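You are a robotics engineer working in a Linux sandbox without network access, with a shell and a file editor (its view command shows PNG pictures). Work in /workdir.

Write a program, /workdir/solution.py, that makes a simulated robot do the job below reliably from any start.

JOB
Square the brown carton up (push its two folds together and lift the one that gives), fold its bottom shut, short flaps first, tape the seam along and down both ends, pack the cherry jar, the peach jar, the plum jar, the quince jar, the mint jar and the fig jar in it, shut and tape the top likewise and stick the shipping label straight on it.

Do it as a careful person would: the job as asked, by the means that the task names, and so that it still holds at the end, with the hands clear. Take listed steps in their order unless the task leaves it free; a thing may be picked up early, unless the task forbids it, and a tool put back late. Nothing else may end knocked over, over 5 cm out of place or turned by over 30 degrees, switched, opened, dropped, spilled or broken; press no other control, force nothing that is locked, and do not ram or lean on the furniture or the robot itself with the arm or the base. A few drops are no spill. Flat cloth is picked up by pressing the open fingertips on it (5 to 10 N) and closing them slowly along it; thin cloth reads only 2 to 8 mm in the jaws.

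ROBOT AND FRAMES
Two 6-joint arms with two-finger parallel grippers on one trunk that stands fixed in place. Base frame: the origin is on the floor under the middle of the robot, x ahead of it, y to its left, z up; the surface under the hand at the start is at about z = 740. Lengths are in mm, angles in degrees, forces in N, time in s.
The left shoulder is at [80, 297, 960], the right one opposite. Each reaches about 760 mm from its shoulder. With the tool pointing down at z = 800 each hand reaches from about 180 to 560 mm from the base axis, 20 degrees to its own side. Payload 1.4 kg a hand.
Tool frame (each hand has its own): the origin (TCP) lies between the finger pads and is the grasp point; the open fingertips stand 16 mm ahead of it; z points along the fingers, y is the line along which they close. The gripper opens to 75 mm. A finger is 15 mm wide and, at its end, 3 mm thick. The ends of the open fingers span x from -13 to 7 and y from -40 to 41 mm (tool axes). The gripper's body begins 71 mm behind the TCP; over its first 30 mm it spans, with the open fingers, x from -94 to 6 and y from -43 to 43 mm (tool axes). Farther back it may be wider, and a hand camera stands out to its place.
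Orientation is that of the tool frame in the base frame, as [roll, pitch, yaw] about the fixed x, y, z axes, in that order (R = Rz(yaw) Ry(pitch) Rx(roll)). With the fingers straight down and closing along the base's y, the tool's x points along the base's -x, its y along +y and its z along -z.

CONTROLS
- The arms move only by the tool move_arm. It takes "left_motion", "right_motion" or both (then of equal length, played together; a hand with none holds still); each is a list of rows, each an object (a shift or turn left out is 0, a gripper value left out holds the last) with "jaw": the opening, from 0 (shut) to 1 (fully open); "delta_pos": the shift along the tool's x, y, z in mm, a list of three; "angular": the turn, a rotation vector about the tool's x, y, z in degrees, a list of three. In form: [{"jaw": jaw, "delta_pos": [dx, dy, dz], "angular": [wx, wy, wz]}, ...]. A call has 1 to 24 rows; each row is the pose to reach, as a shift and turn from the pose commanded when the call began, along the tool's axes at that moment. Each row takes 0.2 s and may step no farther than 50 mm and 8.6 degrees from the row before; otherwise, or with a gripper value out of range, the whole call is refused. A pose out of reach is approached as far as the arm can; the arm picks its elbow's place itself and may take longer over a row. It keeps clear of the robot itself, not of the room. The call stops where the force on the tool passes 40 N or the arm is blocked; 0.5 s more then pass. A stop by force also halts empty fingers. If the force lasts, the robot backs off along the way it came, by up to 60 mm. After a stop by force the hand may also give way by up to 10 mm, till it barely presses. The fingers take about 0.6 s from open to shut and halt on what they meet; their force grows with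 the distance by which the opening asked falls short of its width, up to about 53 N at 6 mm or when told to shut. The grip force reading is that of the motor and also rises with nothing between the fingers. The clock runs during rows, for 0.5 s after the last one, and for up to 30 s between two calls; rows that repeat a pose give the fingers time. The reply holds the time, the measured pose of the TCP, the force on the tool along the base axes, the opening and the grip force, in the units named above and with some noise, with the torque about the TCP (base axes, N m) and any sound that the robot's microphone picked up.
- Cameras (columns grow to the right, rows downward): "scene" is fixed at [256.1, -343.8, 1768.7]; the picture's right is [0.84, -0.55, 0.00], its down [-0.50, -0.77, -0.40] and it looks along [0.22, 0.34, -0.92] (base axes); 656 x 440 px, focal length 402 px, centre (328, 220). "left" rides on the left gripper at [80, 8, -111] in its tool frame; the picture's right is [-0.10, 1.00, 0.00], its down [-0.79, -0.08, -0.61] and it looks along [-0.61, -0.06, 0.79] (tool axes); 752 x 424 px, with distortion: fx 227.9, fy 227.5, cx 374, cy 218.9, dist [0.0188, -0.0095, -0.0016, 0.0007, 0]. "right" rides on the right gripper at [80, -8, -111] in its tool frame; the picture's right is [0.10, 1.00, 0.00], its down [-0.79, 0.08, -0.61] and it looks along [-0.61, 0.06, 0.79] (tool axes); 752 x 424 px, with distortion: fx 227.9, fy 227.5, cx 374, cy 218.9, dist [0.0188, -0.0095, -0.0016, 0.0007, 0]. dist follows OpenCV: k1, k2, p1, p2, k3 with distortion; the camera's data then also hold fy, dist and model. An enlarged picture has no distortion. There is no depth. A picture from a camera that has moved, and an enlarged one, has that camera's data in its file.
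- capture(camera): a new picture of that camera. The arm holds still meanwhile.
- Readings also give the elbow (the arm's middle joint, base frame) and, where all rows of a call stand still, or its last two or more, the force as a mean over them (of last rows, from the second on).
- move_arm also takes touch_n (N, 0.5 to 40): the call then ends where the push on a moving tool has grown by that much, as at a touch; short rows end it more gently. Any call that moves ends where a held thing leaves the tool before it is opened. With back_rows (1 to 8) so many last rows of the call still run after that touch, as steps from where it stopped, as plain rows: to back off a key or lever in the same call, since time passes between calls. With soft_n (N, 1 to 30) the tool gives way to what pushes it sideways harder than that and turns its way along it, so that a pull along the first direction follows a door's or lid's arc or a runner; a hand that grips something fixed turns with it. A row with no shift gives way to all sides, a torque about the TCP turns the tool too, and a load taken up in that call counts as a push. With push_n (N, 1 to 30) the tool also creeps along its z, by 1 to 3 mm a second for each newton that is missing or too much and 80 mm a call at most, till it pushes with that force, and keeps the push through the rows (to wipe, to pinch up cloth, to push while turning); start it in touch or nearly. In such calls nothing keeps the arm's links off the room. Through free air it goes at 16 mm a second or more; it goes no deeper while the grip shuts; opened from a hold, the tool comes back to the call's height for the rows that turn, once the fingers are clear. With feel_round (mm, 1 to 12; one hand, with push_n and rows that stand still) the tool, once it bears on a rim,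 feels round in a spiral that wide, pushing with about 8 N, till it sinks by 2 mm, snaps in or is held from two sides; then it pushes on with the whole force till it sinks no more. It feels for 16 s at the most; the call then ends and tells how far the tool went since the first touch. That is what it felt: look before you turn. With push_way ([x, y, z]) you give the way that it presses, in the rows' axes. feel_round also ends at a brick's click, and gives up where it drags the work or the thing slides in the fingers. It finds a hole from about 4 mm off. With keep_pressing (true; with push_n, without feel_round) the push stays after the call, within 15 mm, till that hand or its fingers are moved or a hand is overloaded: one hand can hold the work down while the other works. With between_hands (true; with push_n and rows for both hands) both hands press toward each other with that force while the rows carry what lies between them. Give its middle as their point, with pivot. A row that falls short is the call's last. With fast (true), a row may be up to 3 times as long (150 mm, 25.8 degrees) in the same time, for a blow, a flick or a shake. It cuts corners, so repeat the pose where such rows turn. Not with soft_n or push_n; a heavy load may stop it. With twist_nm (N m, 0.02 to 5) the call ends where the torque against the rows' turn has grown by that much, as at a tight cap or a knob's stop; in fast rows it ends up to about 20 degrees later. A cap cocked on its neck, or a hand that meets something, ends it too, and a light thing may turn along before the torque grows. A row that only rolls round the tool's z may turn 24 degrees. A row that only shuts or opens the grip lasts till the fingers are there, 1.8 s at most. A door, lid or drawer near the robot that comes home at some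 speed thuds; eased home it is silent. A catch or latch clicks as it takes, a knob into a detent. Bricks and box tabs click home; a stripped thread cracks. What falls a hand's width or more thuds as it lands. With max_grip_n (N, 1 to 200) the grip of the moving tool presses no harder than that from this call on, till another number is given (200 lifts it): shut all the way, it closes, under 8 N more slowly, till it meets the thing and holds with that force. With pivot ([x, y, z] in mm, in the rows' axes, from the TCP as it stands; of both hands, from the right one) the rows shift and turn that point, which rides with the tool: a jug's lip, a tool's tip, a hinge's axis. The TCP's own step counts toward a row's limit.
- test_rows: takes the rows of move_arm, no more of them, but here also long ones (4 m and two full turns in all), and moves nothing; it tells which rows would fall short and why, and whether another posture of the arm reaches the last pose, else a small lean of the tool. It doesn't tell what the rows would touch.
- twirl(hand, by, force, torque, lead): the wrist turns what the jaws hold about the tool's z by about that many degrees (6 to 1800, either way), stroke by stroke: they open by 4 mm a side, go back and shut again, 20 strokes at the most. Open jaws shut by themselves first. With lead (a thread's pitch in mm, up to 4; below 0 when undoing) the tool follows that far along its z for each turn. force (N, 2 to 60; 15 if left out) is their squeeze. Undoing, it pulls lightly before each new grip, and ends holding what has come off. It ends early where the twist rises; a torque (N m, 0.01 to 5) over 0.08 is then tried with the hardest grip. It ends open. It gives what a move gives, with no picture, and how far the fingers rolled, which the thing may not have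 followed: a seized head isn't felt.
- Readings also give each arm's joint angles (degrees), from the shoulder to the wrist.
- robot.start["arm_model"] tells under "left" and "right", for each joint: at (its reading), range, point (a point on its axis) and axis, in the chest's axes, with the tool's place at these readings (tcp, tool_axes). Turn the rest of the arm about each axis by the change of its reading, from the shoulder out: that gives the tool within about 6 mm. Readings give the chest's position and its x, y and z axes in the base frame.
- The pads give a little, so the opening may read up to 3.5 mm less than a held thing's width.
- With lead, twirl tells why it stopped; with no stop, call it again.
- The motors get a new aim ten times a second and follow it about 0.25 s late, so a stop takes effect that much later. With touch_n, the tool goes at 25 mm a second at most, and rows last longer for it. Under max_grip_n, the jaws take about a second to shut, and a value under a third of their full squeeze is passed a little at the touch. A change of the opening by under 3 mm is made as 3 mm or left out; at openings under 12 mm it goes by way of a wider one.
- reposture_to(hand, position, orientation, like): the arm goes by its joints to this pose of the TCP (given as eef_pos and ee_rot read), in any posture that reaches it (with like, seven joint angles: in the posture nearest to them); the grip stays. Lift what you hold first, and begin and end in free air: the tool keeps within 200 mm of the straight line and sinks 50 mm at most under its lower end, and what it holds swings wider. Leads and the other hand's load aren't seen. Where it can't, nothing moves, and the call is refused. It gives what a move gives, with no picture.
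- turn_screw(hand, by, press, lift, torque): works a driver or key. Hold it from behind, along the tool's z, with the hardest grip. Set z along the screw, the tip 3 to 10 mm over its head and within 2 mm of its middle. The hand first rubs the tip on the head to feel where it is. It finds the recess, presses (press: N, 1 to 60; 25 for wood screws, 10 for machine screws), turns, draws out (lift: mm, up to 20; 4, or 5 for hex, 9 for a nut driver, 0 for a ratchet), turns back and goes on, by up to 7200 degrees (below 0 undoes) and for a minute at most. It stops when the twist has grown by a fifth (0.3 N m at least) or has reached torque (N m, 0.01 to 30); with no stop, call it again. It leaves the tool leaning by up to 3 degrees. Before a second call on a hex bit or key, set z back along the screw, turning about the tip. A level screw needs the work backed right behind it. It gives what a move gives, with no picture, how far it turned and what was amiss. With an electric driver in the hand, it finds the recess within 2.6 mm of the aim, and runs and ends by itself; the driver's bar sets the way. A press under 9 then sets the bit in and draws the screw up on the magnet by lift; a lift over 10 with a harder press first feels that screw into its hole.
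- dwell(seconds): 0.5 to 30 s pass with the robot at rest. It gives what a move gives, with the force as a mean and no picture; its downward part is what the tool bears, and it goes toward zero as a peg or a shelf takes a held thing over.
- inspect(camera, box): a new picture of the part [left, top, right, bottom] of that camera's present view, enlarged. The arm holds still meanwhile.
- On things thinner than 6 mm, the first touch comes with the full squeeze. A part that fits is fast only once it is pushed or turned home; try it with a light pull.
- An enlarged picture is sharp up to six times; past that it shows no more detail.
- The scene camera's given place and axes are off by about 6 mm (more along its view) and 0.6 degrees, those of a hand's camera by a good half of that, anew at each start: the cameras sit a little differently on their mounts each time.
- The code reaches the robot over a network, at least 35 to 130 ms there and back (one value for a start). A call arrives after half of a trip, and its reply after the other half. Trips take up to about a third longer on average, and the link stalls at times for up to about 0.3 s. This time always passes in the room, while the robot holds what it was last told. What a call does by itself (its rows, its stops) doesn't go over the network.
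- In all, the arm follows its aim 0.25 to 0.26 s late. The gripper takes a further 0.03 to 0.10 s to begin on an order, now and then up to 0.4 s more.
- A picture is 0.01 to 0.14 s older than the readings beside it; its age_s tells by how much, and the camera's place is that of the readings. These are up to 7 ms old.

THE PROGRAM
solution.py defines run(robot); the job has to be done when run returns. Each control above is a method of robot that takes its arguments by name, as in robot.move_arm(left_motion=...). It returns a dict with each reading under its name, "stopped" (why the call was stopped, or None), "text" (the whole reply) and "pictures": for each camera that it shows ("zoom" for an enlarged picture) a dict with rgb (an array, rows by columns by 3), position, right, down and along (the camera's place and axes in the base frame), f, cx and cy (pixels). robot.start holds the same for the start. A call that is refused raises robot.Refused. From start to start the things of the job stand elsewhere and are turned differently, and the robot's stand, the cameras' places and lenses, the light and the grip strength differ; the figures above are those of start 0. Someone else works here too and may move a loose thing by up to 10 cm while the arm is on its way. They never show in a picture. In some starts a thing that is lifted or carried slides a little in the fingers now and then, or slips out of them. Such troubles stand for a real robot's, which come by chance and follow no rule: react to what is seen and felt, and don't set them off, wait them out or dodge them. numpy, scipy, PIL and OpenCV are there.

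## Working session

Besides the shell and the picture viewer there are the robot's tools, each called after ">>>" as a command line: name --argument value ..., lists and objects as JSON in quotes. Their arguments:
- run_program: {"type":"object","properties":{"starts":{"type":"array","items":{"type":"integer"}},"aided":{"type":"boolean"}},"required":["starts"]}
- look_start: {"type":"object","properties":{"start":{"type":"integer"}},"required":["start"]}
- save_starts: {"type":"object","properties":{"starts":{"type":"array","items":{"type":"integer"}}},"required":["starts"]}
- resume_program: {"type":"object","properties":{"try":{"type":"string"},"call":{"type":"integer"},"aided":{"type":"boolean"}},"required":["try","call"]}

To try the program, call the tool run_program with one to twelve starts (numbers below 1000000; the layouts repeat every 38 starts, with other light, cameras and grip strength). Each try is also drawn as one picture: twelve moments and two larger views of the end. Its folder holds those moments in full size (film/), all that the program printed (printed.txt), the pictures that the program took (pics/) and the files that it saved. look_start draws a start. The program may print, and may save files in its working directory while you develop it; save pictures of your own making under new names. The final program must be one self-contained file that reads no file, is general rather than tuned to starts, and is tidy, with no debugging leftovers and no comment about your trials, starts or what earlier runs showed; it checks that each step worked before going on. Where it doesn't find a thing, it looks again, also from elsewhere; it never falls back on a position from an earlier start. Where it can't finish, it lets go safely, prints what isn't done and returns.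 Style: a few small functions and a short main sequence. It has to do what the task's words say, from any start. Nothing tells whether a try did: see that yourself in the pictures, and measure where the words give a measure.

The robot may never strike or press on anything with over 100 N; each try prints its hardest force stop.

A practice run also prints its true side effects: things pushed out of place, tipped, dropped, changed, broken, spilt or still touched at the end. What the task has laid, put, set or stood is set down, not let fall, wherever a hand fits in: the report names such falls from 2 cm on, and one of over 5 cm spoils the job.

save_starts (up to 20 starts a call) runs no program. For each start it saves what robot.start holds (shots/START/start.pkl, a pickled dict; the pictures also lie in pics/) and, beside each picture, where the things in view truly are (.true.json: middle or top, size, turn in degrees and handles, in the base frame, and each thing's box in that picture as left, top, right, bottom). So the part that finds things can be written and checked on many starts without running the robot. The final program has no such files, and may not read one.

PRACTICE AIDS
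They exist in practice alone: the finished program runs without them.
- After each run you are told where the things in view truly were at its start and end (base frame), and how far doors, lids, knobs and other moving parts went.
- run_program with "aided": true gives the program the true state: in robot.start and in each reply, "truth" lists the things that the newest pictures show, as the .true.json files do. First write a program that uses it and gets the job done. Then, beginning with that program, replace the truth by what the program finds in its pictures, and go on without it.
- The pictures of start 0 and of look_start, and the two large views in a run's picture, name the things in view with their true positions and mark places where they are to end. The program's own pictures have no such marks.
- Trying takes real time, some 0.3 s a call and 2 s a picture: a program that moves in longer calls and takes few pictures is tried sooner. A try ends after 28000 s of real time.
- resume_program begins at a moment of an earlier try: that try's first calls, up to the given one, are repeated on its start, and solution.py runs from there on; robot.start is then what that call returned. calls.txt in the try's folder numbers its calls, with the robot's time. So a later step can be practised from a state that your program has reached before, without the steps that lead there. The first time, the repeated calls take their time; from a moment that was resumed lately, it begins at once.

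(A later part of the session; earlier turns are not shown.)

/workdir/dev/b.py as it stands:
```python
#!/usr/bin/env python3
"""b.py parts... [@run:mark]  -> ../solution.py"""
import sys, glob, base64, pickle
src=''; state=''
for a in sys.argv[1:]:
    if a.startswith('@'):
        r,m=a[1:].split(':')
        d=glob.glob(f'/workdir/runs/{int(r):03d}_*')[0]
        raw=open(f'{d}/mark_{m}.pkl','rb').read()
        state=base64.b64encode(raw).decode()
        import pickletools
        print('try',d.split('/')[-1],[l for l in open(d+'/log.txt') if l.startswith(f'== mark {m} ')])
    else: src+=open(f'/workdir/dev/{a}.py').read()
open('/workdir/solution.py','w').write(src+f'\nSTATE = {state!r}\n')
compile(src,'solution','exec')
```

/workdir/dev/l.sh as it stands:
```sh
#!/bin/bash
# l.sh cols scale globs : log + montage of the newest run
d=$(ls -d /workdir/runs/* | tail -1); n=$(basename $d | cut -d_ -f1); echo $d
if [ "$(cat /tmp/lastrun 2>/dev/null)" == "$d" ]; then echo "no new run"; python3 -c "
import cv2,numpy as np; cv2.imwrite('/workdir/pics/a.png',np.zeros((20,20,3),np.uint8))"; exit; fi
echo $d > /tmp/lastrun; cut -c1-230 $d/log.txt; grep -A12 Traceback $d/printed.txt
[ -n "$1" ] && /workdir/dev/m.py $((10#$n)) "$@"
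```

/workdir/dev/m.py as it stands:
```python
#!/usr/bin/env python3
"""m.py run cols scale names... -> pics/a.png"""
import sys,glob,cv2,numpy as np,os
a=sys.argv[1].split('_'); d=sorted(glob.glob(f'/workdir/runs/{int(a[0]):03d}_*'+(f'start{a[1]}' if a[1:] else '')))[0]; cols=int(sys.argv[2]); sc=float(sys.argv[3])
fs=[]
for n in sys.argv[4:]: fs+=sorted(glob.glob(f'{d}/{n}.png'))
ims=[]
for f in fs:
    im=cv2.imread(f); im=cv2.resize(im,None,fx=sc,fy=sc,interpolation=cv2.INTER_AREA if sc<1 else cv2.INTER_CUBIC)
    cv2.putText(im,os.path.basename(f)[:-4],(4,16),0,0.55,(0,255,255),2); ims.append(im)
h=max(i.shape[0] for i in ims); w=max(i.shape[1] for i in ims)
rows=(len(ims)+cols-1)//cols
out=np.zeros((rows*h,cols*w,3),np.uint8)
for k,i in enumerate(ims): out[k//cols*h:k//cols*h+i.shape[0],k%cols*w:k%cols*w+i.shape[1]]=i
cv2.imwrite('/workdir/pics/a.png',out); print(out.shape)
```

```bash
cd /workdir; ls; ls src; wc -l src/*.py; cat src/b.py; cat src/l.sh; cat src/m.py
```

```text
dev
pics
runs
shots
solution.py
src
start0
arms.py
b.py
cache.py
cal.pkl
dev.py
fetch.py
fold.py
geo.py
l.sh
m.py
main.py
off.py
pack.py
plan.py
room.py
rooms.pkl
shift.py
sight.py
square.py
survey.py
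t1.py
t10.py
t11.py
t12.py
t13.py
t14.py
t15.py
t16.py
t17.py
t18.py
t19.py
t2.py
t20.py
t3.py
t4.py
t5.py
t6.py
t7.py
t8.py
t9.py
tape.py
things.py
x1.py
   145 src/arms.py
    14 src/b.py
     7 src/cache.py
    97 src/dev.py
   113 src/fetch.py
   122 src/fold.py
   176 src/geo.py
     9 src/m.py
    12 src/main.py
    44 src/off.py
    89 src/pack.py
   139 src/plan.py
   109 src/room.py
   152 src/shift.py
   195 src/sight.py
    97 src/square.py
   105 src/survey.py
    34 src/t1.py
    20 src/t10.py
     8 src/t11.py
    15 src/t12.py
    26 src/t13.py
    25 src/t14.py
    12 src/t15.py
    11 src/t16.py
     9 src/t17.py
    30 src/t18.py
    17 src/t19.py
     4 src/t2.py
     5 src/t20.py
     6 src/t3.py
    26 src/t4.py
    20 src/t5.py
    11 src/t6.py
    28 src/t7.py
    55 src/t8.py
    20 src/t9.py
    70 src/tape.py
   136 src/things.py
    22 src/x1.py
  2235 total
#!/usr/bin/env python3
"""b.py final | b.py LAST [RUN_startN:step] [extra.py ...]"""
import sys,base64,zlib,re
P='geo arms sight things room plan survey fetch shift square fold tape pack main'.split()
src=''.join(open(f'/workdir/src/{p}.py').read() for p in P)
if sys.argv[1]!='final':
    st=None; extra=''
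    for a in sys.argv[2:]:
        if ':' in a:
            run,k=a.split(':'); st=(int(k),base64.b64encode(zlib.compress(open(f'/workdir/runs/{run}/mark{k}.pkl','rb').read())).decode())
            print(run,re.findall(rf'== {k} \w+ call \d+',open(f'/workdir/runs/{run}/log.txt').read()))
        else: extra+=open('/workdir/src/'+a).read()
    src+=open('/workdir/src/dev.py').read()+f'\nLAST={int(sys.argv[1])}\nSTATE={st!r}\n'+extra
open('/workdir/solution.py','w').write(src); compile(src,'solution.py','exec'); print(src.count('\n'),'lines')
#!/bin/bash
for d in /workdir/runs/$1*; do echo "#### $(basename $d)"; grep -vE "${2:-^$}" $d/log.txt | cut -c1-${3:-230}; done
#!/usr/bin/env python3
"""m.py cols scale run/name ... (globs) -> pics/a.png"""
import sys,glob,cv2,numpy as np
fs=[f for a in sys.argv[3:] for f in sorted(glob.glob('/workdir/runs/'+a+('' if '.' in a else '.jpg')))]; c=int(sys.argv[1]); s=float(sys.argv[2]); ims=[]
for f in fs:
    i=cv2.imread(f); h,w=int(440*s),int(700*s); k=min(h/i.shape[0],w/i.shape[1]); i=cv2.resize(i,None,fx=k,fy=k,interpolation=cv2.INTER_AREA)[:h,:w]
    o=np.zeros((h,w,3),np.uint8); o[:i.shape[0],:i.shape[1]]=i; cv2.putText(o,f[14:-4].replace('start',''),(3,13),0,.45,(0,255,255),1); ims.append(o)
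while len(ims)%c: ims.append(ims[0]*0)
cv2.imwrite('/workdir/pics/a.png',np.vstack([np.hstack(ims[i:i+c]) for i in range(0,len(ims),c)]))
```

```bash
cd /workdir/src; cat geo.py arms.py dev.py main.py
```

```text
"""Erects, packs, tapes and labels a carton. Millimetres, degrees and newtons; poses are 4 x 4 matrices in the base frame."""
import cv2
import numpy as np
from numpy.linalg import inv, norm
from scipy.linalg import block_diag
from scipy.ndimage import gaussian_filter1d
from scipy.optimize import linear_sum_assignment
from scipy.spatial.transform import Rotation

TABLE = 740.0
LEFT, RIGHT = SIDES = ('left', 'right')
SIGN = {LEFT: 1, RIGHT: -1}
X, Y, Z = np.eye(3)
DOWN = np.diag([-1.0, 1.0, -1.0])


class Trouble(Exception):
    """A step did not go as meant."""


# ---------------------------------------------------------------- geometry

def vec(*v):
    return np.array(v, float)


def unit(v):
    return np.asarray(v, float) / norm(v, axis=-1, keepdims=True)


def sincos(deg):
    return np.sin(np.radians(deg)), np.cos(np.radians(deg))


def bearing(v):
    return np.degrees(np.arctan2(v[1], v[0]))


def wrapped(deg, period=360):
    return (deg + period / 2) % period - period / 2


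def turn(w):
    return cv2.Rodrigues(np.radians(np.asarray(w, float)))[0]


def rot(axis, deg):
    return turn(unit(axis) * deg)


def rotvec(R):
    return np.degrees(Rotation.from_matrix(R).as_rotvec())


def frame(z, x):
    """Axes with the third along z and the first as near to x as can be."""
    z = unit(z)
    x = unit(x - np.dot(x, z) * z)
    return np.column_stack([x, np.cross(z, x), z])


def pose(p, R=np.eye(3)):
    T = np.eye(4)
    T[:3, :3], T[:3, 3] = R, p
    return T


def placed(x, y, yaw, z=TABLE):
    return pose((x, y, z), rot(Z, yaw))


def held(p, R, spot=(0, 0, 16)):
    """The pose with axes R that brings this spot of the tool (by default its tip) to p."""
    return pose(p - R @ vec(*spot), R)


def at(T, p):
    return np.asarray(p, float) @ np.swapaxes(T[..., :3, :3], -1, -2) + (T[:3, 3] if T.ndim == 2 else T[..., None, :3, 3])


def raised(T, height):
    return pose(T[:3, 3] + height * Z, T[:3, :3])


def nudged(T, twist):
    return pose(T[:3, 3] + twist[:3], turn(twist[3:]) @ T[:3, :3])


def gap(A, B):
    """The shift and turn that take pose A to pose B."""
    return np.r_[B[:3, 3] - A[:3, 3], rotvec(B[:3, :3] @ A[:3, :3].T)]


def between(A, B, share):
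    return nudged(A, share * gap(A, B))


def grid(*axes):
    return np.stack(np.meshgrid(*axes, indexing='ij'), -1).reshape(-1, len(axes)).astype(float)


# ---------------------------------------------------------------- the arms' build

LIMITS = np.array([[-148, 148], [-88, 118], [2, 175], [-88, 88], [2, 178], [-118, 118]], float)
WRIST, LENS = vec(-44, 0, -166.3), vec(80, 0, -111)
STIFFNESS = vec(5.3, 4.6, 4.6, 0.29, 0.27, 0.18)
FRICTION = vec(0.06, 0.25, 0.15, 0.9, 0.85, 1.0)
BACKLASH = vec(0.16, 0.08, 0.05, 0.45, 0.43, 0.53)
# An arm's hidden faults: joint zeros, sag under gravity, mounting, link lengths, camera mount.
FAULT_MEAN = vec(0, 0, -.4, 0, .2, 0, .04, .07, .6, .35, *[0] * 5, -.5, -.8, 0, 0, 0, 1, 0, 0, 0)
FAULT_SPREAD = vec(.8, .8, 1, 2.2, 1.4, 2.8, .05, .12, .35, .3, 5, 4, 3, .3, .3, 1.6, 1.6, 1.5, 3.4, 2.6, 3.6, .35, .3, .3)


def chain(side, q):
    """Joint places, joint axes and the tool's pose at the six joint angles q."""
    s = SIGN[side]
    places = [vec(x, 300 * s, z) for x, z in ((60, 919), (80, 960), (80, 1224), (325, 1284), (325, 1210), (325, 1175))]
    T, P, A = np.eye(4), [], []
    for p, a, deg in zip(places, (-s * Z, Y, Y, Y, s * X, s * Z), q - vec(0, 0, 90, 90, 90, 0)):
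        P.append(at(T, p))
        A.append(T[:3, :3] @ a)
        T = T @ held(p, turn(a * deg), p)
    return np.array(P), np.array(A), T @ pose((281, 300 * s, 1043.7), DOWN)


def joints(side, T):
    """The joint angles that put the tool at T (one pose or many); the elbow's passes its end where T is too far."""
    s, R, upper, fore = SIGN[side], T[..., :3, :3], 264, np.hypot(245, 60)
    w = T[..., :3, 3] + R @ WRIST - (60, 300 * s, 960)
    swing = np.arctan2(w[..., 1], w[..., 0])
    c, n = np.cos(swing), np.sin(swing)
    z, x, w = [(c * v[..., 0] + n * v[..., 1], c * v[..., 1] - n * v[..., 0], v[..., 2]) for v in (R[..., 2], R[..., 0], w)]
    pitch, lean = np.arctan2(-z[0], -z[2]), np.arcsin(np.clip(z[1], -1, 1))
    c, n = np.cos(pitch), np.sin(pitch)
    out, up = w[0] + 74 * n - 20, w[2] + 74 * c
    stretch = (out ** 2 + up ** 2 - upper ** 2 - fore ** 2) / (2 * upper * fore)
    bend = np.arccos(np.clip(stretch, -1, 1)) - np.maximum(stretch - 1, 0)
    shoulder = np.arctan2(out, up) - np.arctan2(fore * np.sin(bend), upper + fore * np.cos(bend))
    elbow = bend + np.arctan2(60, 245)
    roll = np.arctan2(-np.sin(lean) * (n * x[0] + c * x[2]) - np.cos(lean) * x[1], n * x[2] - c * x[0])
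    wrist = wrapped(pitch - shoulder - elbow + np.pi, 2 * np.pi)
    return np.degrees(np.stack([-s * swing, shoulder, elbow, wrist, np.pi / 2 + s * lean, s * roll], -1))


def margin(side, T):
    """About how many degrees the arm has to spare at T, before a joint's end, full stretch or the trunk."""
    q = joints(side, T)
    ends = np.minimum(q - LIMITS[:, 0], LIMITS[:, 1] - q).min(-1)
    parts = at(T, [WRIST, LENS + (25, 0, 0)])
    trunk = np.maximum(parts[..., 0] - (185, 150), parts[..., 2] - (975, 945)).min(-1)
    return np.minimum(np.minimum(ends, (q[..., 2] - 28) / 1.5), trunk / 3)


def faults(side, q):
    """How each fault shifts and turns the tool (6 x 24); the first six are the joints' own turns."""
    P, A, T = chain(side, q)

    def spin(axis, centre):
        return np.r_[np.radians(np.cross(axis, T[:3, 3] - centre)), axis]

    def slide(axis):
        return np.r_[axis, 0, 0, 0]

    masses = [(1.45, (P[1] + P[2]) / 2), (1.0, (P[2] + P[3]) / 2), (0.45, 0.3 * P[3] + 0.7 * P[4]), (0.4, P[5]), (0.7, at(T, (-35, 0, -90)))]
    turns = [spin(a, c) for a, c in zip(A, P)]
    sags = [turns[j] * sum(A[j] @ np.cross(c - P[j], -0.00981 * m * Z) for m, c in masses[j - 1:]) for j in (1, 2, 3, 4)]
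    mounting = [slide(a) for a in (X, Y, Z)] + [spin(a, P[0]) for a in (X, Y)]
    lengths = [slide(unit(P[j + 1] - P[j])) for j in (1, 2, 3)]
    camera = [slide(a) for a in T[:3, :3].T] + [spin(a, at(T, LENS)) for a in T[:3, :3].T]
    return np.array(turns + sags + mounting + lengths + camera).T


def gaze(target, azimuth, dip, spin=0, distance=380):
    """The tool's pose from which its camera sees the target clear of the fingers, looking along azimuth and down by dip."""
    R = rot(Z, azimuth) @ rot(Y, dip - 90) @ DOWN @ rot(Z, spin)
    return held(target - distance * R[:, 2], R @ rot(Y, 15), LENS)


# ---------------------------------------------------------------- moving the arms

class Arm:
    """One arm: what it was last told, what it bears, and how its true pose differs from its readings."""

    def __init__(self, side, reply):
        self.side, self.fault, self.jaw, self.fingers = side, FAULT_MEAN, 75.0, pose((0, 1.8 * SIGN[side], -1))
        self.unload()
        self.read(reply)
        self.rebase()

    def unload(self):
        self.thing, self.grip, self.load = None, None, np.zeros((0, 3))
        self.spot, self.weight, self.centre = vec(0, 0, 12), 0.0, np.zeros(3)

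    def read(self, reply):
        s = self.side
        self.reading = pose(reply[s + '_eef_pos'], Rotation.from_euler('xyz', reply[s + '_ee_rot'], degrees=True).as_matrix())
        self.angles, self.width = np.delete(reply[s + '_joint angles'], 2), reply[s + '_grip_width']

    def rebase(self):
        self.told, self.q, self.drift, self.push = self.reading, self.angles, np.zeros(6), np.zeros(3)
        self.goal = self.true()

    def learn(self, fault):
        self.goal = nudged(self.goal, faults(self.side, self.angles)[:, :18] @ (fault - self.fault)[:18])
        self.fault = fault

    def lag(self):
        return joints(self.side, self.told) - self.angles

    def slack(self):
        return -BACKLASH * np.clip(self.lag() / FRICTION, -1, 1)

    def true(self):
        F = faults(self.side, self.angles)
        return nudged(self.reading, F[:, :18] @ self.fault[:18] + F[:, :6] @ self.slack()) @ self.fingers

    def behind(self):
        """How far the working spot of the tool falls short of its goal."""
        return at(self.goal, self.spot) - at(self.true(), self.spot)

    def give(self, q, spot):
        """Degrees that each joint gives way for a newton at this spot of the tool."""
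        P, A, T = chain(self.side, q)
        return np.cross(A, at(T, spot) - P) / 1000 / STIFFNESS[:, None]

    def sag(self, q):
        return self.weight * self.give(q, self.centre)[:, 2]

    def force(self):
        """The force with which the working spot pushes, from how far the joints give way."""
        doubt = FRICTION + 0.25
        return np.linalg.lstsq(self.give(self.angles, self.spot) / doubt[:, None], (self.lag() - self.sag(self.angles)) / doubt, rcond=None)[0]

    def order(self, T, push):
        """The pose to command so that the tool, coming along its path and pushing, truly gets to T."""
        q = self.q
        for _ in range(2):
            q = joints(self.side, nudged(T @ inv(self.fingers), -faults(self.side, q)[:, :18] @ self.fault[:18]))
        self.drift, self.q = np.clip(self.drift + (q - self.q) / 0.3, -1, 1), q
        q = q + 0.9 * self.drift * (FRICTION + BACKLASH) + self.give(q, self.spot) @ push + self.sag(q)
        return chain(self.side, np.clip(q, np.maximum(LIMITS[:, 0] + 0.5, (-180, -180, 17, -180, 0, -180)), LIMITS[:, 1] - 0.5))[2]


class Rig:
    """Both arms, driven by true poses."""

    def __init__(self, robot):
        self.robot = robot
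        self.arm = {s: Arm(s, robot.start) for s in SIDES}

    def call(self, name, **args):
        reply = getattr(self.robot, name)(**args)
        if 'left_eef_pos' in reply:
            for arm in self.arm.values():
                arm.read(reply)
        return reply

    def goal(self, side):
        return self.arm[side].goal

    def settle(self, side):
        """Makes the commanded pose known again after a stop."""
        T = self.arm[side].reading
        self.arm[side].rebase()
        try:
            self.call('reposture_to', hand=side, position=T[:3, 3].tolist(), orientation=Rotation.from_matrix(T[:3, :3]).as_euler('xyz', degrees=True).tolist())
        except self.robot.Refused:
            pass

    def rows(self, paths, pushes, step):
        """Cuts the hands' paths into rows; each holds the hands' goals and the poses to command for them."""
        legs = max(map(len, paths.values()))
        paths = {s: [self.goal(s)] + path + path[-1:] * (legs - len(path)) for s, path in paths.items()}

        def pieces(starts, ends, shift, swing):
            gaps = np.array([gap(starts[s], ends[s]) for s in paths])
            count = int(max(norm(gaps[:, :3], axis=1).max() / shift, norm(gaps[:, 3:], axis=1).max() / swing) - 1e-6) + 1
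            return [(k / count, {s: between(starts[s], ends[s], k / count) for s in paths}) for k in range(1, count + 1)]

        last, rows = {s: self.arm[s].told for s in paths}, []
        for leg in range(legs):
            for share, goals in pieces({s: p[leg] for s, p in paths.items()}, {s: p[leg + 1] for s, p in paths.items()}, step, np.clip(step / 5, 4, 7.5)):
                share = (leg + share) / legs
                orders = {s: self.arm[s].order(goals[s], (1 - share) * self.arm[s].push + share * pushes[s]) for s in paths}
                rows += [(goals, part) for _, part in pieces(last, orders, 49, 8.4)]
                last = orders
        return rows

    def move(self, paths, step=30.0, jaw=None, push=None, hold=0, **options):
        """Plays the hands' paths together, step mm a row, ending with these jaw openings and pushes."""
        paths = {s: [path] if isinstance(path, np.ndarray) else list(path) for s, path in paths.items()}
        pushes = {s: np.asarray((push or {}).get(s, self.arm[s].push), float) for s in paths}
        for s, width in (jaw or {}).items():
            self.arm[s].jaw = float(np.clip(width, 0, 75))
        rows = self.rows(paths, pushes, step)
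        rows += rows[-1:] * hold
        for first in range(0, len(rows), 24):
            part = rows[first:first + 24]
            motion = {s + '_motion': [{'jaw': self.arm[s].jaw / 75, 'delta_pos': D[:3, 3].tolist(), 'angular': rotvec(D[:3, :3]).tolist()}
                                      for D in (inv(self.arm[s].told) @ orders[s] for _, orders in part)] for s in paths}
            reply = self.call('move_arm', **motion, **options)
            if reply['stopped'] or 'out of reach' in reply['text']:
                for s in paths:
                    self.settle(s)
                raise Trouble(reply['stopped'] or 'a pose was out of reach')
            for s in paths:
                self.arm[s].goal, self.arm[s].told, self.arm[s].push = part[-1][0][s], part[-1][1][s], pushes[s]

    def go(self, side, *path, jaw=None, push=None, **options):
        self.move({side: path or [self.goal(side)]}, jaw=None if jaw is None else {side: jaw}, push=None if push is None else {side: push}, **options)

    def grip(self, side, width, **options):
        self.go(side, jaw=width, hold=3, **options)
        return self.arm[side].width


def sweep(side, A, B, count=None):
    """A way from A to B on which the joints turn evenly."""
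    a, b = joints(side, A), joints(side, B)
    count = count or int(max(np.abs(b - a).max() / 6, norm(gap(A, B)[:3]) / 35, norm(gap(A, B)[3:]) / 6.5)) + 1
    return [chain(side, a + (b - a) * k / count)[2] for k in range(1, count)] + [B]

# ======== dev wrapper
import pickle, base64, sys, traceback, types, zlib, io, time as _time
np.set_printoptions(precision=1, suppress=True, linewidth=220)
_log = []; D = types.SimpleNamespace(n=0, now={}, scene=None, shots=0, cell=None)
def log(*a):
    t = ' '.join(str(x) for x in a)
    for _ in range(3): t = t.replace('. ', ' ').replace('.]', ']').replace('  ', ' ').replace('[ ', '[')
    with open('log.txt', 'a') as f: f.write(t + '\n')
print = log
def truth(): return {t['name'].replace('brown carton ', ''): t for t in D.now.get('truth', [])}
_call = Rig.call
def _c(self, name, **a):
    D.n += 1
    r = _call(self, name, **a)
    D.now.update({k: v for k, v in r.items() if k != 'pictures'})
    if 'heard' in r.get('text', ''):
        h = r['text'][r['text'].index('heard'):].split('\n')[0]
        if 'rip' not in h or 'snap' in h: log(f'   [{D.n}] {h[:90]}')
    if r.get('stopped') or 'out of reach' in r.get('text', ''): log(f'   [{D.n}] STOP', r['stopped'], [l[:200] for l in r['text'].split('\n') if 'reach' in l])
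    return r
Rig.call = _c
def show(tag='', sides=SIDES):
    out = f'   [{D.n}] {tag}'
    for s in sides:
        A = D.cell.arm[s]; T = A.true(); d = gap(A.goal, T)
        out += f' | {s[0]} {T[:3,3].round()} off {d[:3].round()} r{d[3:].round()} P{A.force().round()} w{A.width}'
    log(out)
def snap(name, P=None, r=230, cam='scene'):
    if P is None: p = D.cell.call('capture', camera=cam)['pictures'][cam]
    else:
        sc = D.scene; d = np.asarray(P, float) - sc['position']; z = d @ sc['along']
        u, v, h = sc['cx'] + sc['f'] * (d @ sc['right']) / z, sc['cy'] + sc['f'] * (d @ sc['down']) / z, r * sc['f'] / z
        p = D.cell.call('inspect', camera='scene', box=[int(x) for x in (max(0, u - 1.49 * h), max(0, v - h), min(655, u + 1.49 * h), min(439, v + h))])['pictures']['zoom']
    cv2.imwrite(f'{name}.jpg', p['rgb'][:, :, ::-1])
NOM = {'left wall': (111.5,0,0), 'right wall': (-111.5,0,0), 'front wall': (0,-76.5,0), 'back wall': (0,76.5,0)}
for _w in list(NOM):
    for _e, _s in (('top', 1), ('bottom', -1)): NOM[_w.split()[0] + f' {_e} flap'] = NOM[_w][:2] + (_s * (42 if _w[0] in 'lr' else 46),)
def box(name):
    c = D.cell.room.carton; snap(name, vec(*c.state[:2], 830)); t = truth(); out = ''
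    if 'brown carton' in t: t['front wall'] = t['brown carton']
    ks = [k for k in NOM if k in t]
    if len(ks) > 3:
        a = np.array([NOM[k] for k in ks], float); b = np.array([t[k]['pivot' if 'flap' in k else 'centre'] for k in ks])
        Rm = Rotation.align_vectors(b - b.mean(0), a - a.mean(0))[0].as_matrix(); p = b.mean(0) - Rm @ a.mean(0)
        out = f'true {p.round()} az {wrapped(bearing(Rm[:, 1]) - 90 + 45, 180) - 45:.0f} up {Rm[2, 2]:.2f}'
    log(f'   [{D.n}] {name}', 'est', c.state[:8].round(), out, ' '.join(sorted(''.join(w[0] for w in k.split()) + ':%.0f' % v['now'] for k, v in t.items() if 'now' in v)))
_view = Cell.view
def _v(self, side):
    v = _view(self, side); D.views = (getattr(D, 'views', []) + [v])[-4:]; return v
Cell.view = _v
def dump_views(name):
    for k, v in enumerate(D.views):
        im = np.clip(v.rgb[:, :, ::-1] * np.where(v.clear, 1, .6)[..., None], 0, 255).astype(np.uint8)
        for t in D.cell.room.things():
            o = Outline(v, t, t.state, 7)
            if o.shown.any():
                u, z = v.project(o.points)
                for j in np.flatnonzero(o.shown & (z > 20)): cv2.circle(im, tuple(np.clip(u[j], -9, 2000).round().astype(int).tolist()), 1, (0, 255, 0) if o.rim[j] else (255, 255, 0), -1)
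        cv2.imwrite(f'{name}{k}.jpg', im)
class _P(pickle.Pickler):
    def persistent_id(self, o):
        return o.__name__ if isinstance(o, type) and o.__name__ in globals() and globals()[o.__name__] is o and o.__module__ == Cell.__module__ else None
class _U(pickle.Unpickler):
    def persistent_load(self, n): return globals()[n]
def mark(k):
    f = io.BytesIO(); _P(f).dump(({a: b for a, b in D.cell.__dict__.items() if a != 'robot'}, D.scene, D.n)); open(f'mark{k}.pkl', 'wb').write(f.getvalue())
_best = Cell.best_place
def _b(self, spots, *a, **k):
    r = _best(self, spots, *a, **k); D.plans = getattr(D, 'plans', []) + [(len(spots) == 1, r)]; return r
Cell.best_place = _b
def _wrap(name, before=None, after=None):
    f = globals()[name]
    def g(*a, **k):
        if before: before(*a, **k)
        r = f(*a, **k)
        if after: after(r, *a, **k)
        return r
    g.__name__ = name; globals()[name] = g
_wrap('plan_shift', after=lambda r, *a, **k: log('   shift', list(r[0]), 'to', r[1][-1][:2, 3].round(), round(bearing(r[1][-1][:3, 0])), 'ease %.0f' % r[2]))
_wrap('bring', after=lambda r, *a, **k: log('   at', D.cell.room.carton.state[:3].round(), 'ease %.0f' % [p for p in D.plans if p[0]][-1][1][1]))
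_wrap('put', before=lambda cell, side, place, o: log('   put', cell.arm[side].thing.name, side[0], cell.arm[side].thing.state.round(), '->', np.round(place), 'w', cell.arm[side].width))
def run(robot):
    cell = D.cell = Cell(robot); first = 0
    if STATE:
        first = STATE[0]; st, D.scene, D.n = _U(io.BytesIO(zlib.decompress(base64.b64decode(STATE[1])))).load(); cell.__dict__.update(st)
    else: D.scene = {k: v for k, v in robot.start['pictures']['scene'].items() if k != 'rgb'}
    for k, step in list(enumerate(STEPS))[first:LAST + 1]:
        mark(k); t0 = _time.process_time(); log(f'== {k} {step.__name__} call {D.n} t {D.now.get("time_s", 0):.0f}')
        try:
            step = globals()[step.__name__]
            attempt(cell, step) if 'attempt' in globals() else step(cell)
        except Exception as e:
            log('FAILED', repr(e), ' < '.join(f'{f.name}:{f.lineno}' for f in traceback.extract_tb(sys.exc_info()[2])[:0:-1])); show(); box('fail'); dump_views('v'); mark(99); return
        if k > 2: box(f's{k}')
        if k == 0: r = cell.room; log('   c', r.carton.state[:3].round(), 'b', r.board and r.board.state.round(), 'g', r.gun.state.round(), 'l', r.label.state.round(), 'edge', round(400 - r.inland(vec(400, 0, 0))), [j.state[:2].round().tolist() for j in r.jars])
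    mark(LAST + 1); log(f'== {LAST + 1} end call {D.n} t {D.now.get("time_s", 0):.0f}')


# ---------------------------------------------------------------- the job

STEPS = [survey, clear_jars, park_gun, square_up, fold_bottom_shorts, fold_bottom_longs, tape_seam, turn_over,
         pack_jars, fold_top_shorts, fold_top_longs, tape_seam, return_gun, stick_label]


def run(robot):
    cell = Cell(robot)
    for step in STEPS:
        step(cell)
```

```bash
cd /workdir/src; cat sight.py things.py
```

```text
# ---------------------------------------------------------------- seeing

JITTER = vec(1, 1, 1, 0.25, 0.25, 0.25)
# Finger and body of a hand as corners in tool axes; a finger's y counts from its pad.
FINGER = np.array([(x, y, z) for x, t, z in ((7, 3, 16), (-11, 3, 16), (9, 9, -12), (-45, 9, -20), (9, 24, -55), (-90, 24, -55)) for y in (0, t)], float)
PALM = np.vstack([grid((-94, 7), (-44, 44), (-62, -90)), grid((-75, -13), (-32, 32), (-190,))])
CAMERA = grid((62, 108), (-24, 24), (-105, -150))


def hand_parts(width):
    return [(FINGER + (0, width / 2, 0)) * (1, k, 1) for k in (1, -1)] + [PALM, CAMERA]


class View:
    """A hand camera's picture, undistorted and evenly bright, and where it was taken from."""

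    def __init__(self, arm, other, picture):
        self.arm, self.faults, self.shake = arm, faults(arm.side, arm.angles), np.zeros(6)
        self.tool = nudged(arm.reading, self.faults[:, :6] @ arm.slack())
        axes = frame(picture['along'], picture['right'])
        self.mount = inv(arm.reading) @ pose(picture['position'], axes)
        self.lens = np.array([[picture['f'], 0, picture['cx']], [0, picture.get('fy', picture['f']), picture['cy']], [0, 0, 1]])
        maps = cv2.initUndistortRectifyMap(self.lens, picture.get('dist'), None, self.lens, picture['rgb'].shape[1::-1], cv2.CV_32F)
        rgb = cv2.GaussianBlur(cv2.remap(picture['rgb'].astype('f4'), *maps, cv2.INTER_CUBIC, borderMode=cv2.BORDER_REPLICATE), (0, 0), 0.6)
        self.clear = self.unhidden(rgb.shape[:2], other)
        self.rgb = rgb * np.float32(105 / rgb.mean())
        self.tints = tints(*self.rgb.transpose(2, 0, 1))

    def unhidden(self, shape, other):
        """Which pixels neither the hand's own parts nor the other hand cover."""
        own = [at(self.camera() @ inv(self.mount), part) for part in hand_parts(self.arm.width)[:3]]
        hidden = np.zeros(shape, np.uint8)
        for part in own + [at(other.true(), part) for part in hand_parts(other.width)]:
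            pixels, depth = self.project(part)
            if (depth > 20).sum() > 2:
                cv2.fillConvexPoly(hidden, cv2.convexHull(pixels[depth > 20].astype(np.int32)), 1)
        hidden[[0, -1]] = hidden[:, [0, -1]] = 1
        return cv2.dilate(hidden, np.ones((9, 9))) == 0

    def camera(self, twist=0):
        return nudged(self.tool, self.faults @ self.arm.fault + self.shake + twist) @ self.mount

    def project(self, points, twist=0):
        local = at(inv(self.camera(twist)), points) @ self.lens.T
        return local[..., :2] / np.maximum(local[..., 2:], 1), local[..., 2]

    def sample(self, image, points):
        """The image's values at these points of the room, and whether each is in view."""
        pixels, depth = self.project(points)
        u, v = np.moveaxis(np.clip(pixels + 0.5, 0, np.array(self.clear.shape[::-1]) - 1).astype(int), -1, 0)
        return image[v, u], self.clear[v, u] & (depth > 20)


def tints(r, g, b):
    """For each colour a map from -1 (surely not) to 1 (surely so)."""
    total = r + g + b + 20
    warm, red = (r - b) / total, (r - g) / total
    scores = {'card': np.minimum((warm - 0.03) / 0.04, (0.2 - red) / 0.04), 'red': (red - 0.2) / 0.08,
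              'white': (np.minimum(np.minimum(r, g), b) - 125) / 45, 'teal': np.minimum((-warm - 0.04) / 0.03, (-red - 0.045) / 0.025)}
    return {name: np.clip(score, -1, 1) for name, score in scores.items()}


def normals(faces):
    return unit(np.cross(faces[:, 1] - faces[:, 0], faces[:, 2] - faces[:, 1]))


def covering(faces, eye, points):
    """Where on the sight line from the eye (0) to each point (1) the nearest face lies; inf if there is none."""
    rays, corners, n = (points - eye).T, faces - eye, normals(faces)
    sides = np.cross(corners, np.roll(corners, -1, 1)) @ rays
    share = (n * corners[:, 0]).sum(1)[:, None] / np.minimum(n @ rays, -1e-9)
    return np.where((sides <= 0).all(1), share, np.inf).min(0)


class Outline:
    """Points on the edges of a thing that a view should show, each with the direction across its edge."""

    def __init__(self, view, thing, state, spacing):
        faces, self.thing, self.eye = thing.faces(state), thing, view.camera()[:3, 3]
        n, ends = normals(faces), np.roll(faces, -1, 1)
        lengths = norm(ends - faces, axis=2)
        lit = ((self.eye - faces[:, 0]) * n).sum(1) > 0
        lit &= (lengths[:, :2].min(1) > 4) | (n[:, 2] > 0.5)
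        counts = (np.round(lengths / spacing + 0.2) * lit[:, None]).astype(int).ravel()
        self.face, self.corner = np.divmod(np.repeat(np.arange(len(counts)), counts), faces.shape[1])
        self.share = np.concatenate([(np.arange(c) + 0.5) / max(c, 1) for c in counts])[:, None]
        self.faces, self.points = faces[lit], self.at(faces)
        self.across = unit(np.cross((ends - faces)[self.face, self.corner], n[self.face]))
        self.shown = self.cover(-0.3) > 0.985
        self.rim = np.isinf(self.cover(0.8))
        self.along = unit((ends - faces)[self.face, self.corner])

    def at(self, faces):
        return (1 - self.share) * faces[self.face, self.corner] + self.share * np.roll(faces, -1, 1)[self.face, self.corner]

    def cover(self, offset):
        return covering(self.faces, self.eye, self.points + offset * self.across) if len(self.points) else np.zeros(0)

    def probes(self, offset):
        """Pairs of points just inside and just outside the thing's rim."""
        good = self.rim & np.isfinite(self.cover(-offset)) & np.isinf(self.cover(offset))
        return (self.points + np.multiply.outer((-offset, offset), self.across))[:, good]


def contrast(views, thing, moves, offsets):
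    """For each of these moves of the thing: how many probes of its rim the views bear out, and how many they show."""
    borne = shown = np.zeros(len(moves))
    for view in views:
        outline = Outline(view, thing, thing.state, max(10, 2.5 * offsets[0]))
        probes = np.hstack([outline.probes(offset) for offset in offsets])
        (inner, seen), (outer, also) = [view.sample(view.tints[thing.colour], at(moves, p)) for p in probes]
        borne, shown = borne + (seen * also * (inner - outer) / 2).sum(1), shown + (seen * also).sum(1)
    return borne, shown


def moves_about(centre, shifts, turns):
    moves = np.tile(np.eye(4), (len(turns), 1, 1))
    moves[:, :3, :3] = Rotation.from_rotvec(turns, degrees=True).as_matrix()
    moves[:, :3, 3] = centre - moves[:, :3, :3] @ centre + shifts
    return moves


def spread(bounds, steps):
    return grid(*[step * np.arange(-(bound // step), bound // step + 1) for bound, step in zip(bounds, steps)])


def search(views, thing, radius, swing, step):
    """The shift (x, y, yaw) within these bounds that lays the thing's rim best on the views."""
    size = np.ptp(thing.faces(thing.state).reshape(-1, 3), axis=0).max()
    steps = vec(step, step, np.degrees(2 * step / size))
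    shifts = spread((radius, radius, swing), steps)
    borne, shown = contrast(views, thing, moves_about(vec(*thing.state[:2], 0), shifts * (1, 1, 0), shifts * Z), (step, 2.5 * step))
    return shifts[(borne - 0.15 * shown - 0.05 * norm(shifts / steps, axis=1)).argmax()]


def aim_error(view, thing):
    """The twist of the hand, about its camera, that lays the thing's rim best on the view."""
    camera = view.camera()
    turns = spread((11, 11, 8), (1.2, 1.2, 2)) @ camera[:3, :3].T
    moves = moves_about(camera[:3, 3], 0, turns)
    borne, shown = contrast([view], thing, moves, (10, 25))
    return gap(view.tool, inv(moves[(borne - 0.15 * shown - 0.1 * norm(turns, axis=1)).argmax()]) @ view.tool)


def edges(view, outline, reach):
    """Finds the picture's edge within reach pixels of each point: which are in view, which were found, where, and their normals."""
    start, depth = view.project(outline.points)
    normal = unit(view.project(outline.points + 0.1 * outline.along)[0] - start + 1e-9) @ [[0, 1], [-1, 0]]
    steps = np.arange(-reach - 3, reach + 3.01, 0.25)
    u, v = np.moveaxis(start[:, None] + steps[:, None] * normal[:, None], -1, 0).astype('f4')
    profile, tint, clear = [cv2.remap(image, u, v, cv2.INTER_LINEAR) for image in (view.rgb, view.tints[outline.thing.colour], view.clear.astype('f4'))]
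    if reach > 4:
        slope = -60 * gaussian_filter1d(tint, reach, axis=1, order=1) * reach * outline.rim[:, None]
    else:
        slope = 4 * norm(gaussian_filter1d(profile, 2, axis=1, order=1), axis=2) * (np.roll(tint, 10, 1) > -0.5)
    peaks = (slope >= np.roll(slope, 1, 1)) & (slope > np.roll(slope, -1, 1)) & (np.abs(steps) <= reach)
    best = (slope * peaks * np.exp(-(steps / reach) ** 2)).argmax(1)
    seen = outline.shown & (depth > 30) & (clear[:, len(steps) // 2] > 0.9)
    return seen, seen & ((slope * peaks * clear)[np.arange(len(best)), best] > 9), start + steps[best, None] * normal, normal


def refine(view, thing, doubt, shake=0, reaches=(6, 4, 3, 2, 2)):
    """Fits the thing's state, and the arms' faults as far as doubt (the covariance of both) allows, to the view's edges.

    Returns the change of state and faults, its covariance, and the share of the rim that lies on an edge.
    """
    n, first = len(thing.state), 24 * SIDES.index(view.arm.side)
    prior, twisting = block_diag(doubt, np.diag(JITTER ** 2)), np.zeros((6, n + 54))
    twisting[:, n + first:n + first + 24], twisting[:, -6:] = view.faults, np.eye(6)
    x, after, support = np.r_[np.zeros(n + 48), shake + np.zeros(6)], prior, 0.0
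    for reach in reaches:
        view.shake, state = twisting @ x, thing.state + x[:n]
        outline = Outline(view, thing, state, 7)
        if not outline.shown.any():
            break
        seen, found, target, normal = edges(view, outline, reach)

        def miss(points, twist=0):
            return ((target - view.project(points, twist)[0]) * normal).sum(1)[found]

        error = miss(outline.points)
        J = np.array([error - miss(outline.points, d) for d in 0.01 * np.eye(6)]).T @ twisting / 0.01
        for k in np.flatnonzero(doubt.diagonal()[:n]):
            J[:, k] = (error - miss(outline.at(thing.faces(state + 0.01 * np.eye(n)[k])))) / 0.01
        dx = np.zeros_like(x)
        for scale in (reach, reach / 2, reach / 4):
            weight = np.where(outline.rim[found], 1.0, 0.3) / (1 + ((error - J @ dx) / scale) ** 2) / max(1, scale)
            after = np.linalg.solve(np.eye(len(x)) + prior @ (J.T * weight) @ J, prior)
            dx = after @ (J.T * weight) @ (error + J @ x) - x
        x = x + dx
        support = (outline.rim[found] & (np.abs(error - J @ dx) < 1.2)).sum() / max((seen & outline.rim).sum(), thing.fewest)
    view.shake = np.zeros(6)
    return x[:-6], after[:-6, :-6], support


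# ---------------------------------------------------------------- the things

CARD, FLAP, LID = 3.5, 75.3, 61.0
BOX_SIDES = np.array([(0, 1, 3, 2), (4, 6, 7, 5), (0, 4, 5, 1), (2, 3, 7, 6), (0, 2, 6, 4), (1, 5, 7, 3)])
UNIT_BOX = grid((0, 1), (0, 1), (0, 1))


def disc(x, y, z, radius):
    s, c = sincos(np.arange(0, 360, 30))
    return np.column_stack([x + 1.035 * radius * c, y + 1.035 * radius * s, z + 0 * s])


def corners(low, high):
    return vec(*low) + UNIT_BOX * (vec(*high) - low)


def skin(low, high):
    """Points on the edges of a cuboid."""
    spots = grid(*[np.linspace(0, 1, 5)] * 3)
    return vec(*low) + spots[(spots % 1 == 0).sum(1) > 1] * (vec(*high) - low)


def solid(low, high, radius=0, T=np.eye(4)):
    """A cuboid, or one widened sideways by a radius: its pose, half size and that radius."""
    return T @ pose((vec(*low) + high) / 2), (vec(*high) - low) / 2, radius


def distance(points, T, half, radius):
    d = np.abs(at(inv(T), points)) - half
    side = norm(np.maximum(d[..., :2], 0), axis=-1) + np.minimum(d[..., :2].max(-1), 0) - radius
    return np.hypot(np.maximum(side, 0), np.maximum(d[..., 2], 0)) + np.minimum(np.maximum(side, d[..., 2]), 0)


class Thing:
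    """Something rigid on the table, known by its faces of one colour. Its state is x, y and yaw."""
    name = colour = shape = parts = None
    swing, fewest = 40, 25

    def __init__(self, state=(0, 0, 0)):
        self.state = vec(*state)

    def faces(self, state):
        return at(placed(*state), np.array([np.pad(face, ((0, 12 - len(face)), (0, 0)), 'edge') for face in self.shape], float))

    def pose(self):
        return placed(*self.state)

    def solids(self):
        return [(self.pose() @ T, half, radius) for T, half, radius in self.parts]

    def outline(self):
        """Points on its skin, in its own axes."""
        rings = [at(T, corners(-half, half)[:, None] + disc(0, 0, 0, radius)) for T, half, radius in self.parts]
        return np.unique(np.concatenate(rings).reshape(-1, 3).round(), axis=0)

    def spread(self):
        return vec(7, 7, self.swing / 10)


class Jar(Thing):
    name, colour, swing, fewest = 'jar', 'white', 0, 8
    weight, centre = 1.5, (0, 0, 30)
    shape, parts = [disc(0, 0, LID, 19.7)], [solid((0, 0, 0), (0, 0, LID), 25)]


class Hub(Thing):
    colour, swing, shape = 'red', 0, [disc(0, 0, 54, 37.4)]


class Gun(Thing):
    """The tape gun on its side: origin under the hub of the roll, x from the handle toward the roller."""
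    name, colour, shape = 'tape gun', 'red', [*Hub.shape, *corners((-188, -37.3, 14.5), (-59.5, -16.7, 43))[BOX_SIDES]]
    weight, centre = 4.5, (-2.5, -12, 29)
    parts = [solid((0, 0, 0), (0, 0, 58), 52), solid((-188, -38, 10), (-50, -16, 43)), solid((40, -75, 0), (120, -20, 56))]


class Label(Thing):
    """The label on its feeder: x runs from its free end along it."""
    name, colour, shape = 'label', 'white', corners((-57, -38, 74), (57, 38, 75))[BOX_SIDES[5:]]
    parts = [solid((-34, -60, 0), (86, 60, 75)), solid((-57, -38, 70), (-30, 38, 76))]


class Board(Thing):
    """The leaning sheet of instructions behind the work."""
    name, colour, shape = 'instruction sheet', 'white', [np.array([(0, 210, 0), (0, -210, 0), (135, -210, 265), (135, 210, 265)])]
    parts = [solid((0, -210, 0), (120, 210, 297), 0, pose((0, 0, 0), rot(Y, 27)))]


class Carton:
    """The carton. Its own axes: x along the seam, z along the tube. Walls and flaps count -y, +x, +y, -x.

    Its state is x, y, yaw, the walls' corner angle, and how far the four flaps at +z and the four at -z are bent in.
    """
    name, colour, swing, fewest = 'carton', 'card', 40, 40
    LYING = np.column_stack([Y, Z, X])

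    def __init__(self, state=(0, 0, 0, 178, *[0] * 8)):
        self.state, self.axes = vec(*state), self.LYING

    def slabs(self, state):
        """The corners of the twelve panels in the carton's own axes."""
        s, c = sincos(state[3])
        slant, slabs = 75 * vec(c, s, 0), []
        folds = [-110 * X - slant, 110 * X - slant, 110 * X + slant, -110 * X + slant]
        for k, (a, b) in enumerate(zip(folds, folds[1:] + folds[:1])):
            along = unit(b - a)
            hinge, inset, out = (42, 2.8 * along, np.cross(along, Z)) if k % 2 else (46, 2 * along, np.cross(along, Z))
            slabs.append((a - hinge * Z, b - a, 2 * hinge * Z, CARD * out))
            for end, bend, first, last in ((1, state[4 + k], a + inset, b - inset), (-1, state[8 + k], b - inset, a + inset)):
                s, c = sincos(bend)
                thickness = CARD * (c * out + end * s * Z)
                slabs.append((first + end * hinge * Z + (CARD * out - thickness) / 2, last - first, FLAP * (end * c * Z - s * out), thickness))
        slabs = np.array(slabs)
        return slabs[:, :1] + UNIT_BOX @ slabs[:, 1:]

    def pose(self, state=None):
        """Where the carton's own axes lie as it rests on the table."""
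        state = self.state if state is None else state
        return placed(*state[:3], TABLE - (self.slabs(state) @ self.axes[2]).min()) @ pose((0, 0, 0), self.axes)

    def faces(self, state):
        slabs = self.slabs(state)[slice(3, 9) if self.state[3] > 172 else slice(12)]
        return at(self.pose(state), slabs[:, BOX_SIDES].reshape(-1, 4, 3))

    def bounds(self):
        points = self.slabs(self.state).reshape(-1, 3)
        return points.min(0), points.max(0)

    def solids(self):
        return [solid(*self.bounds(), 0, self.pose())]

    def spread(self):
        """How well its state is known before a fit; flaps that it rests on or that lie flat are taken as they are."""
        return vec(6, 6, 3, *[0] * 9) if self.state[3] > 172 else vec(6, 6, 3, 3, *[5] * 4, *[0] * 4)
```

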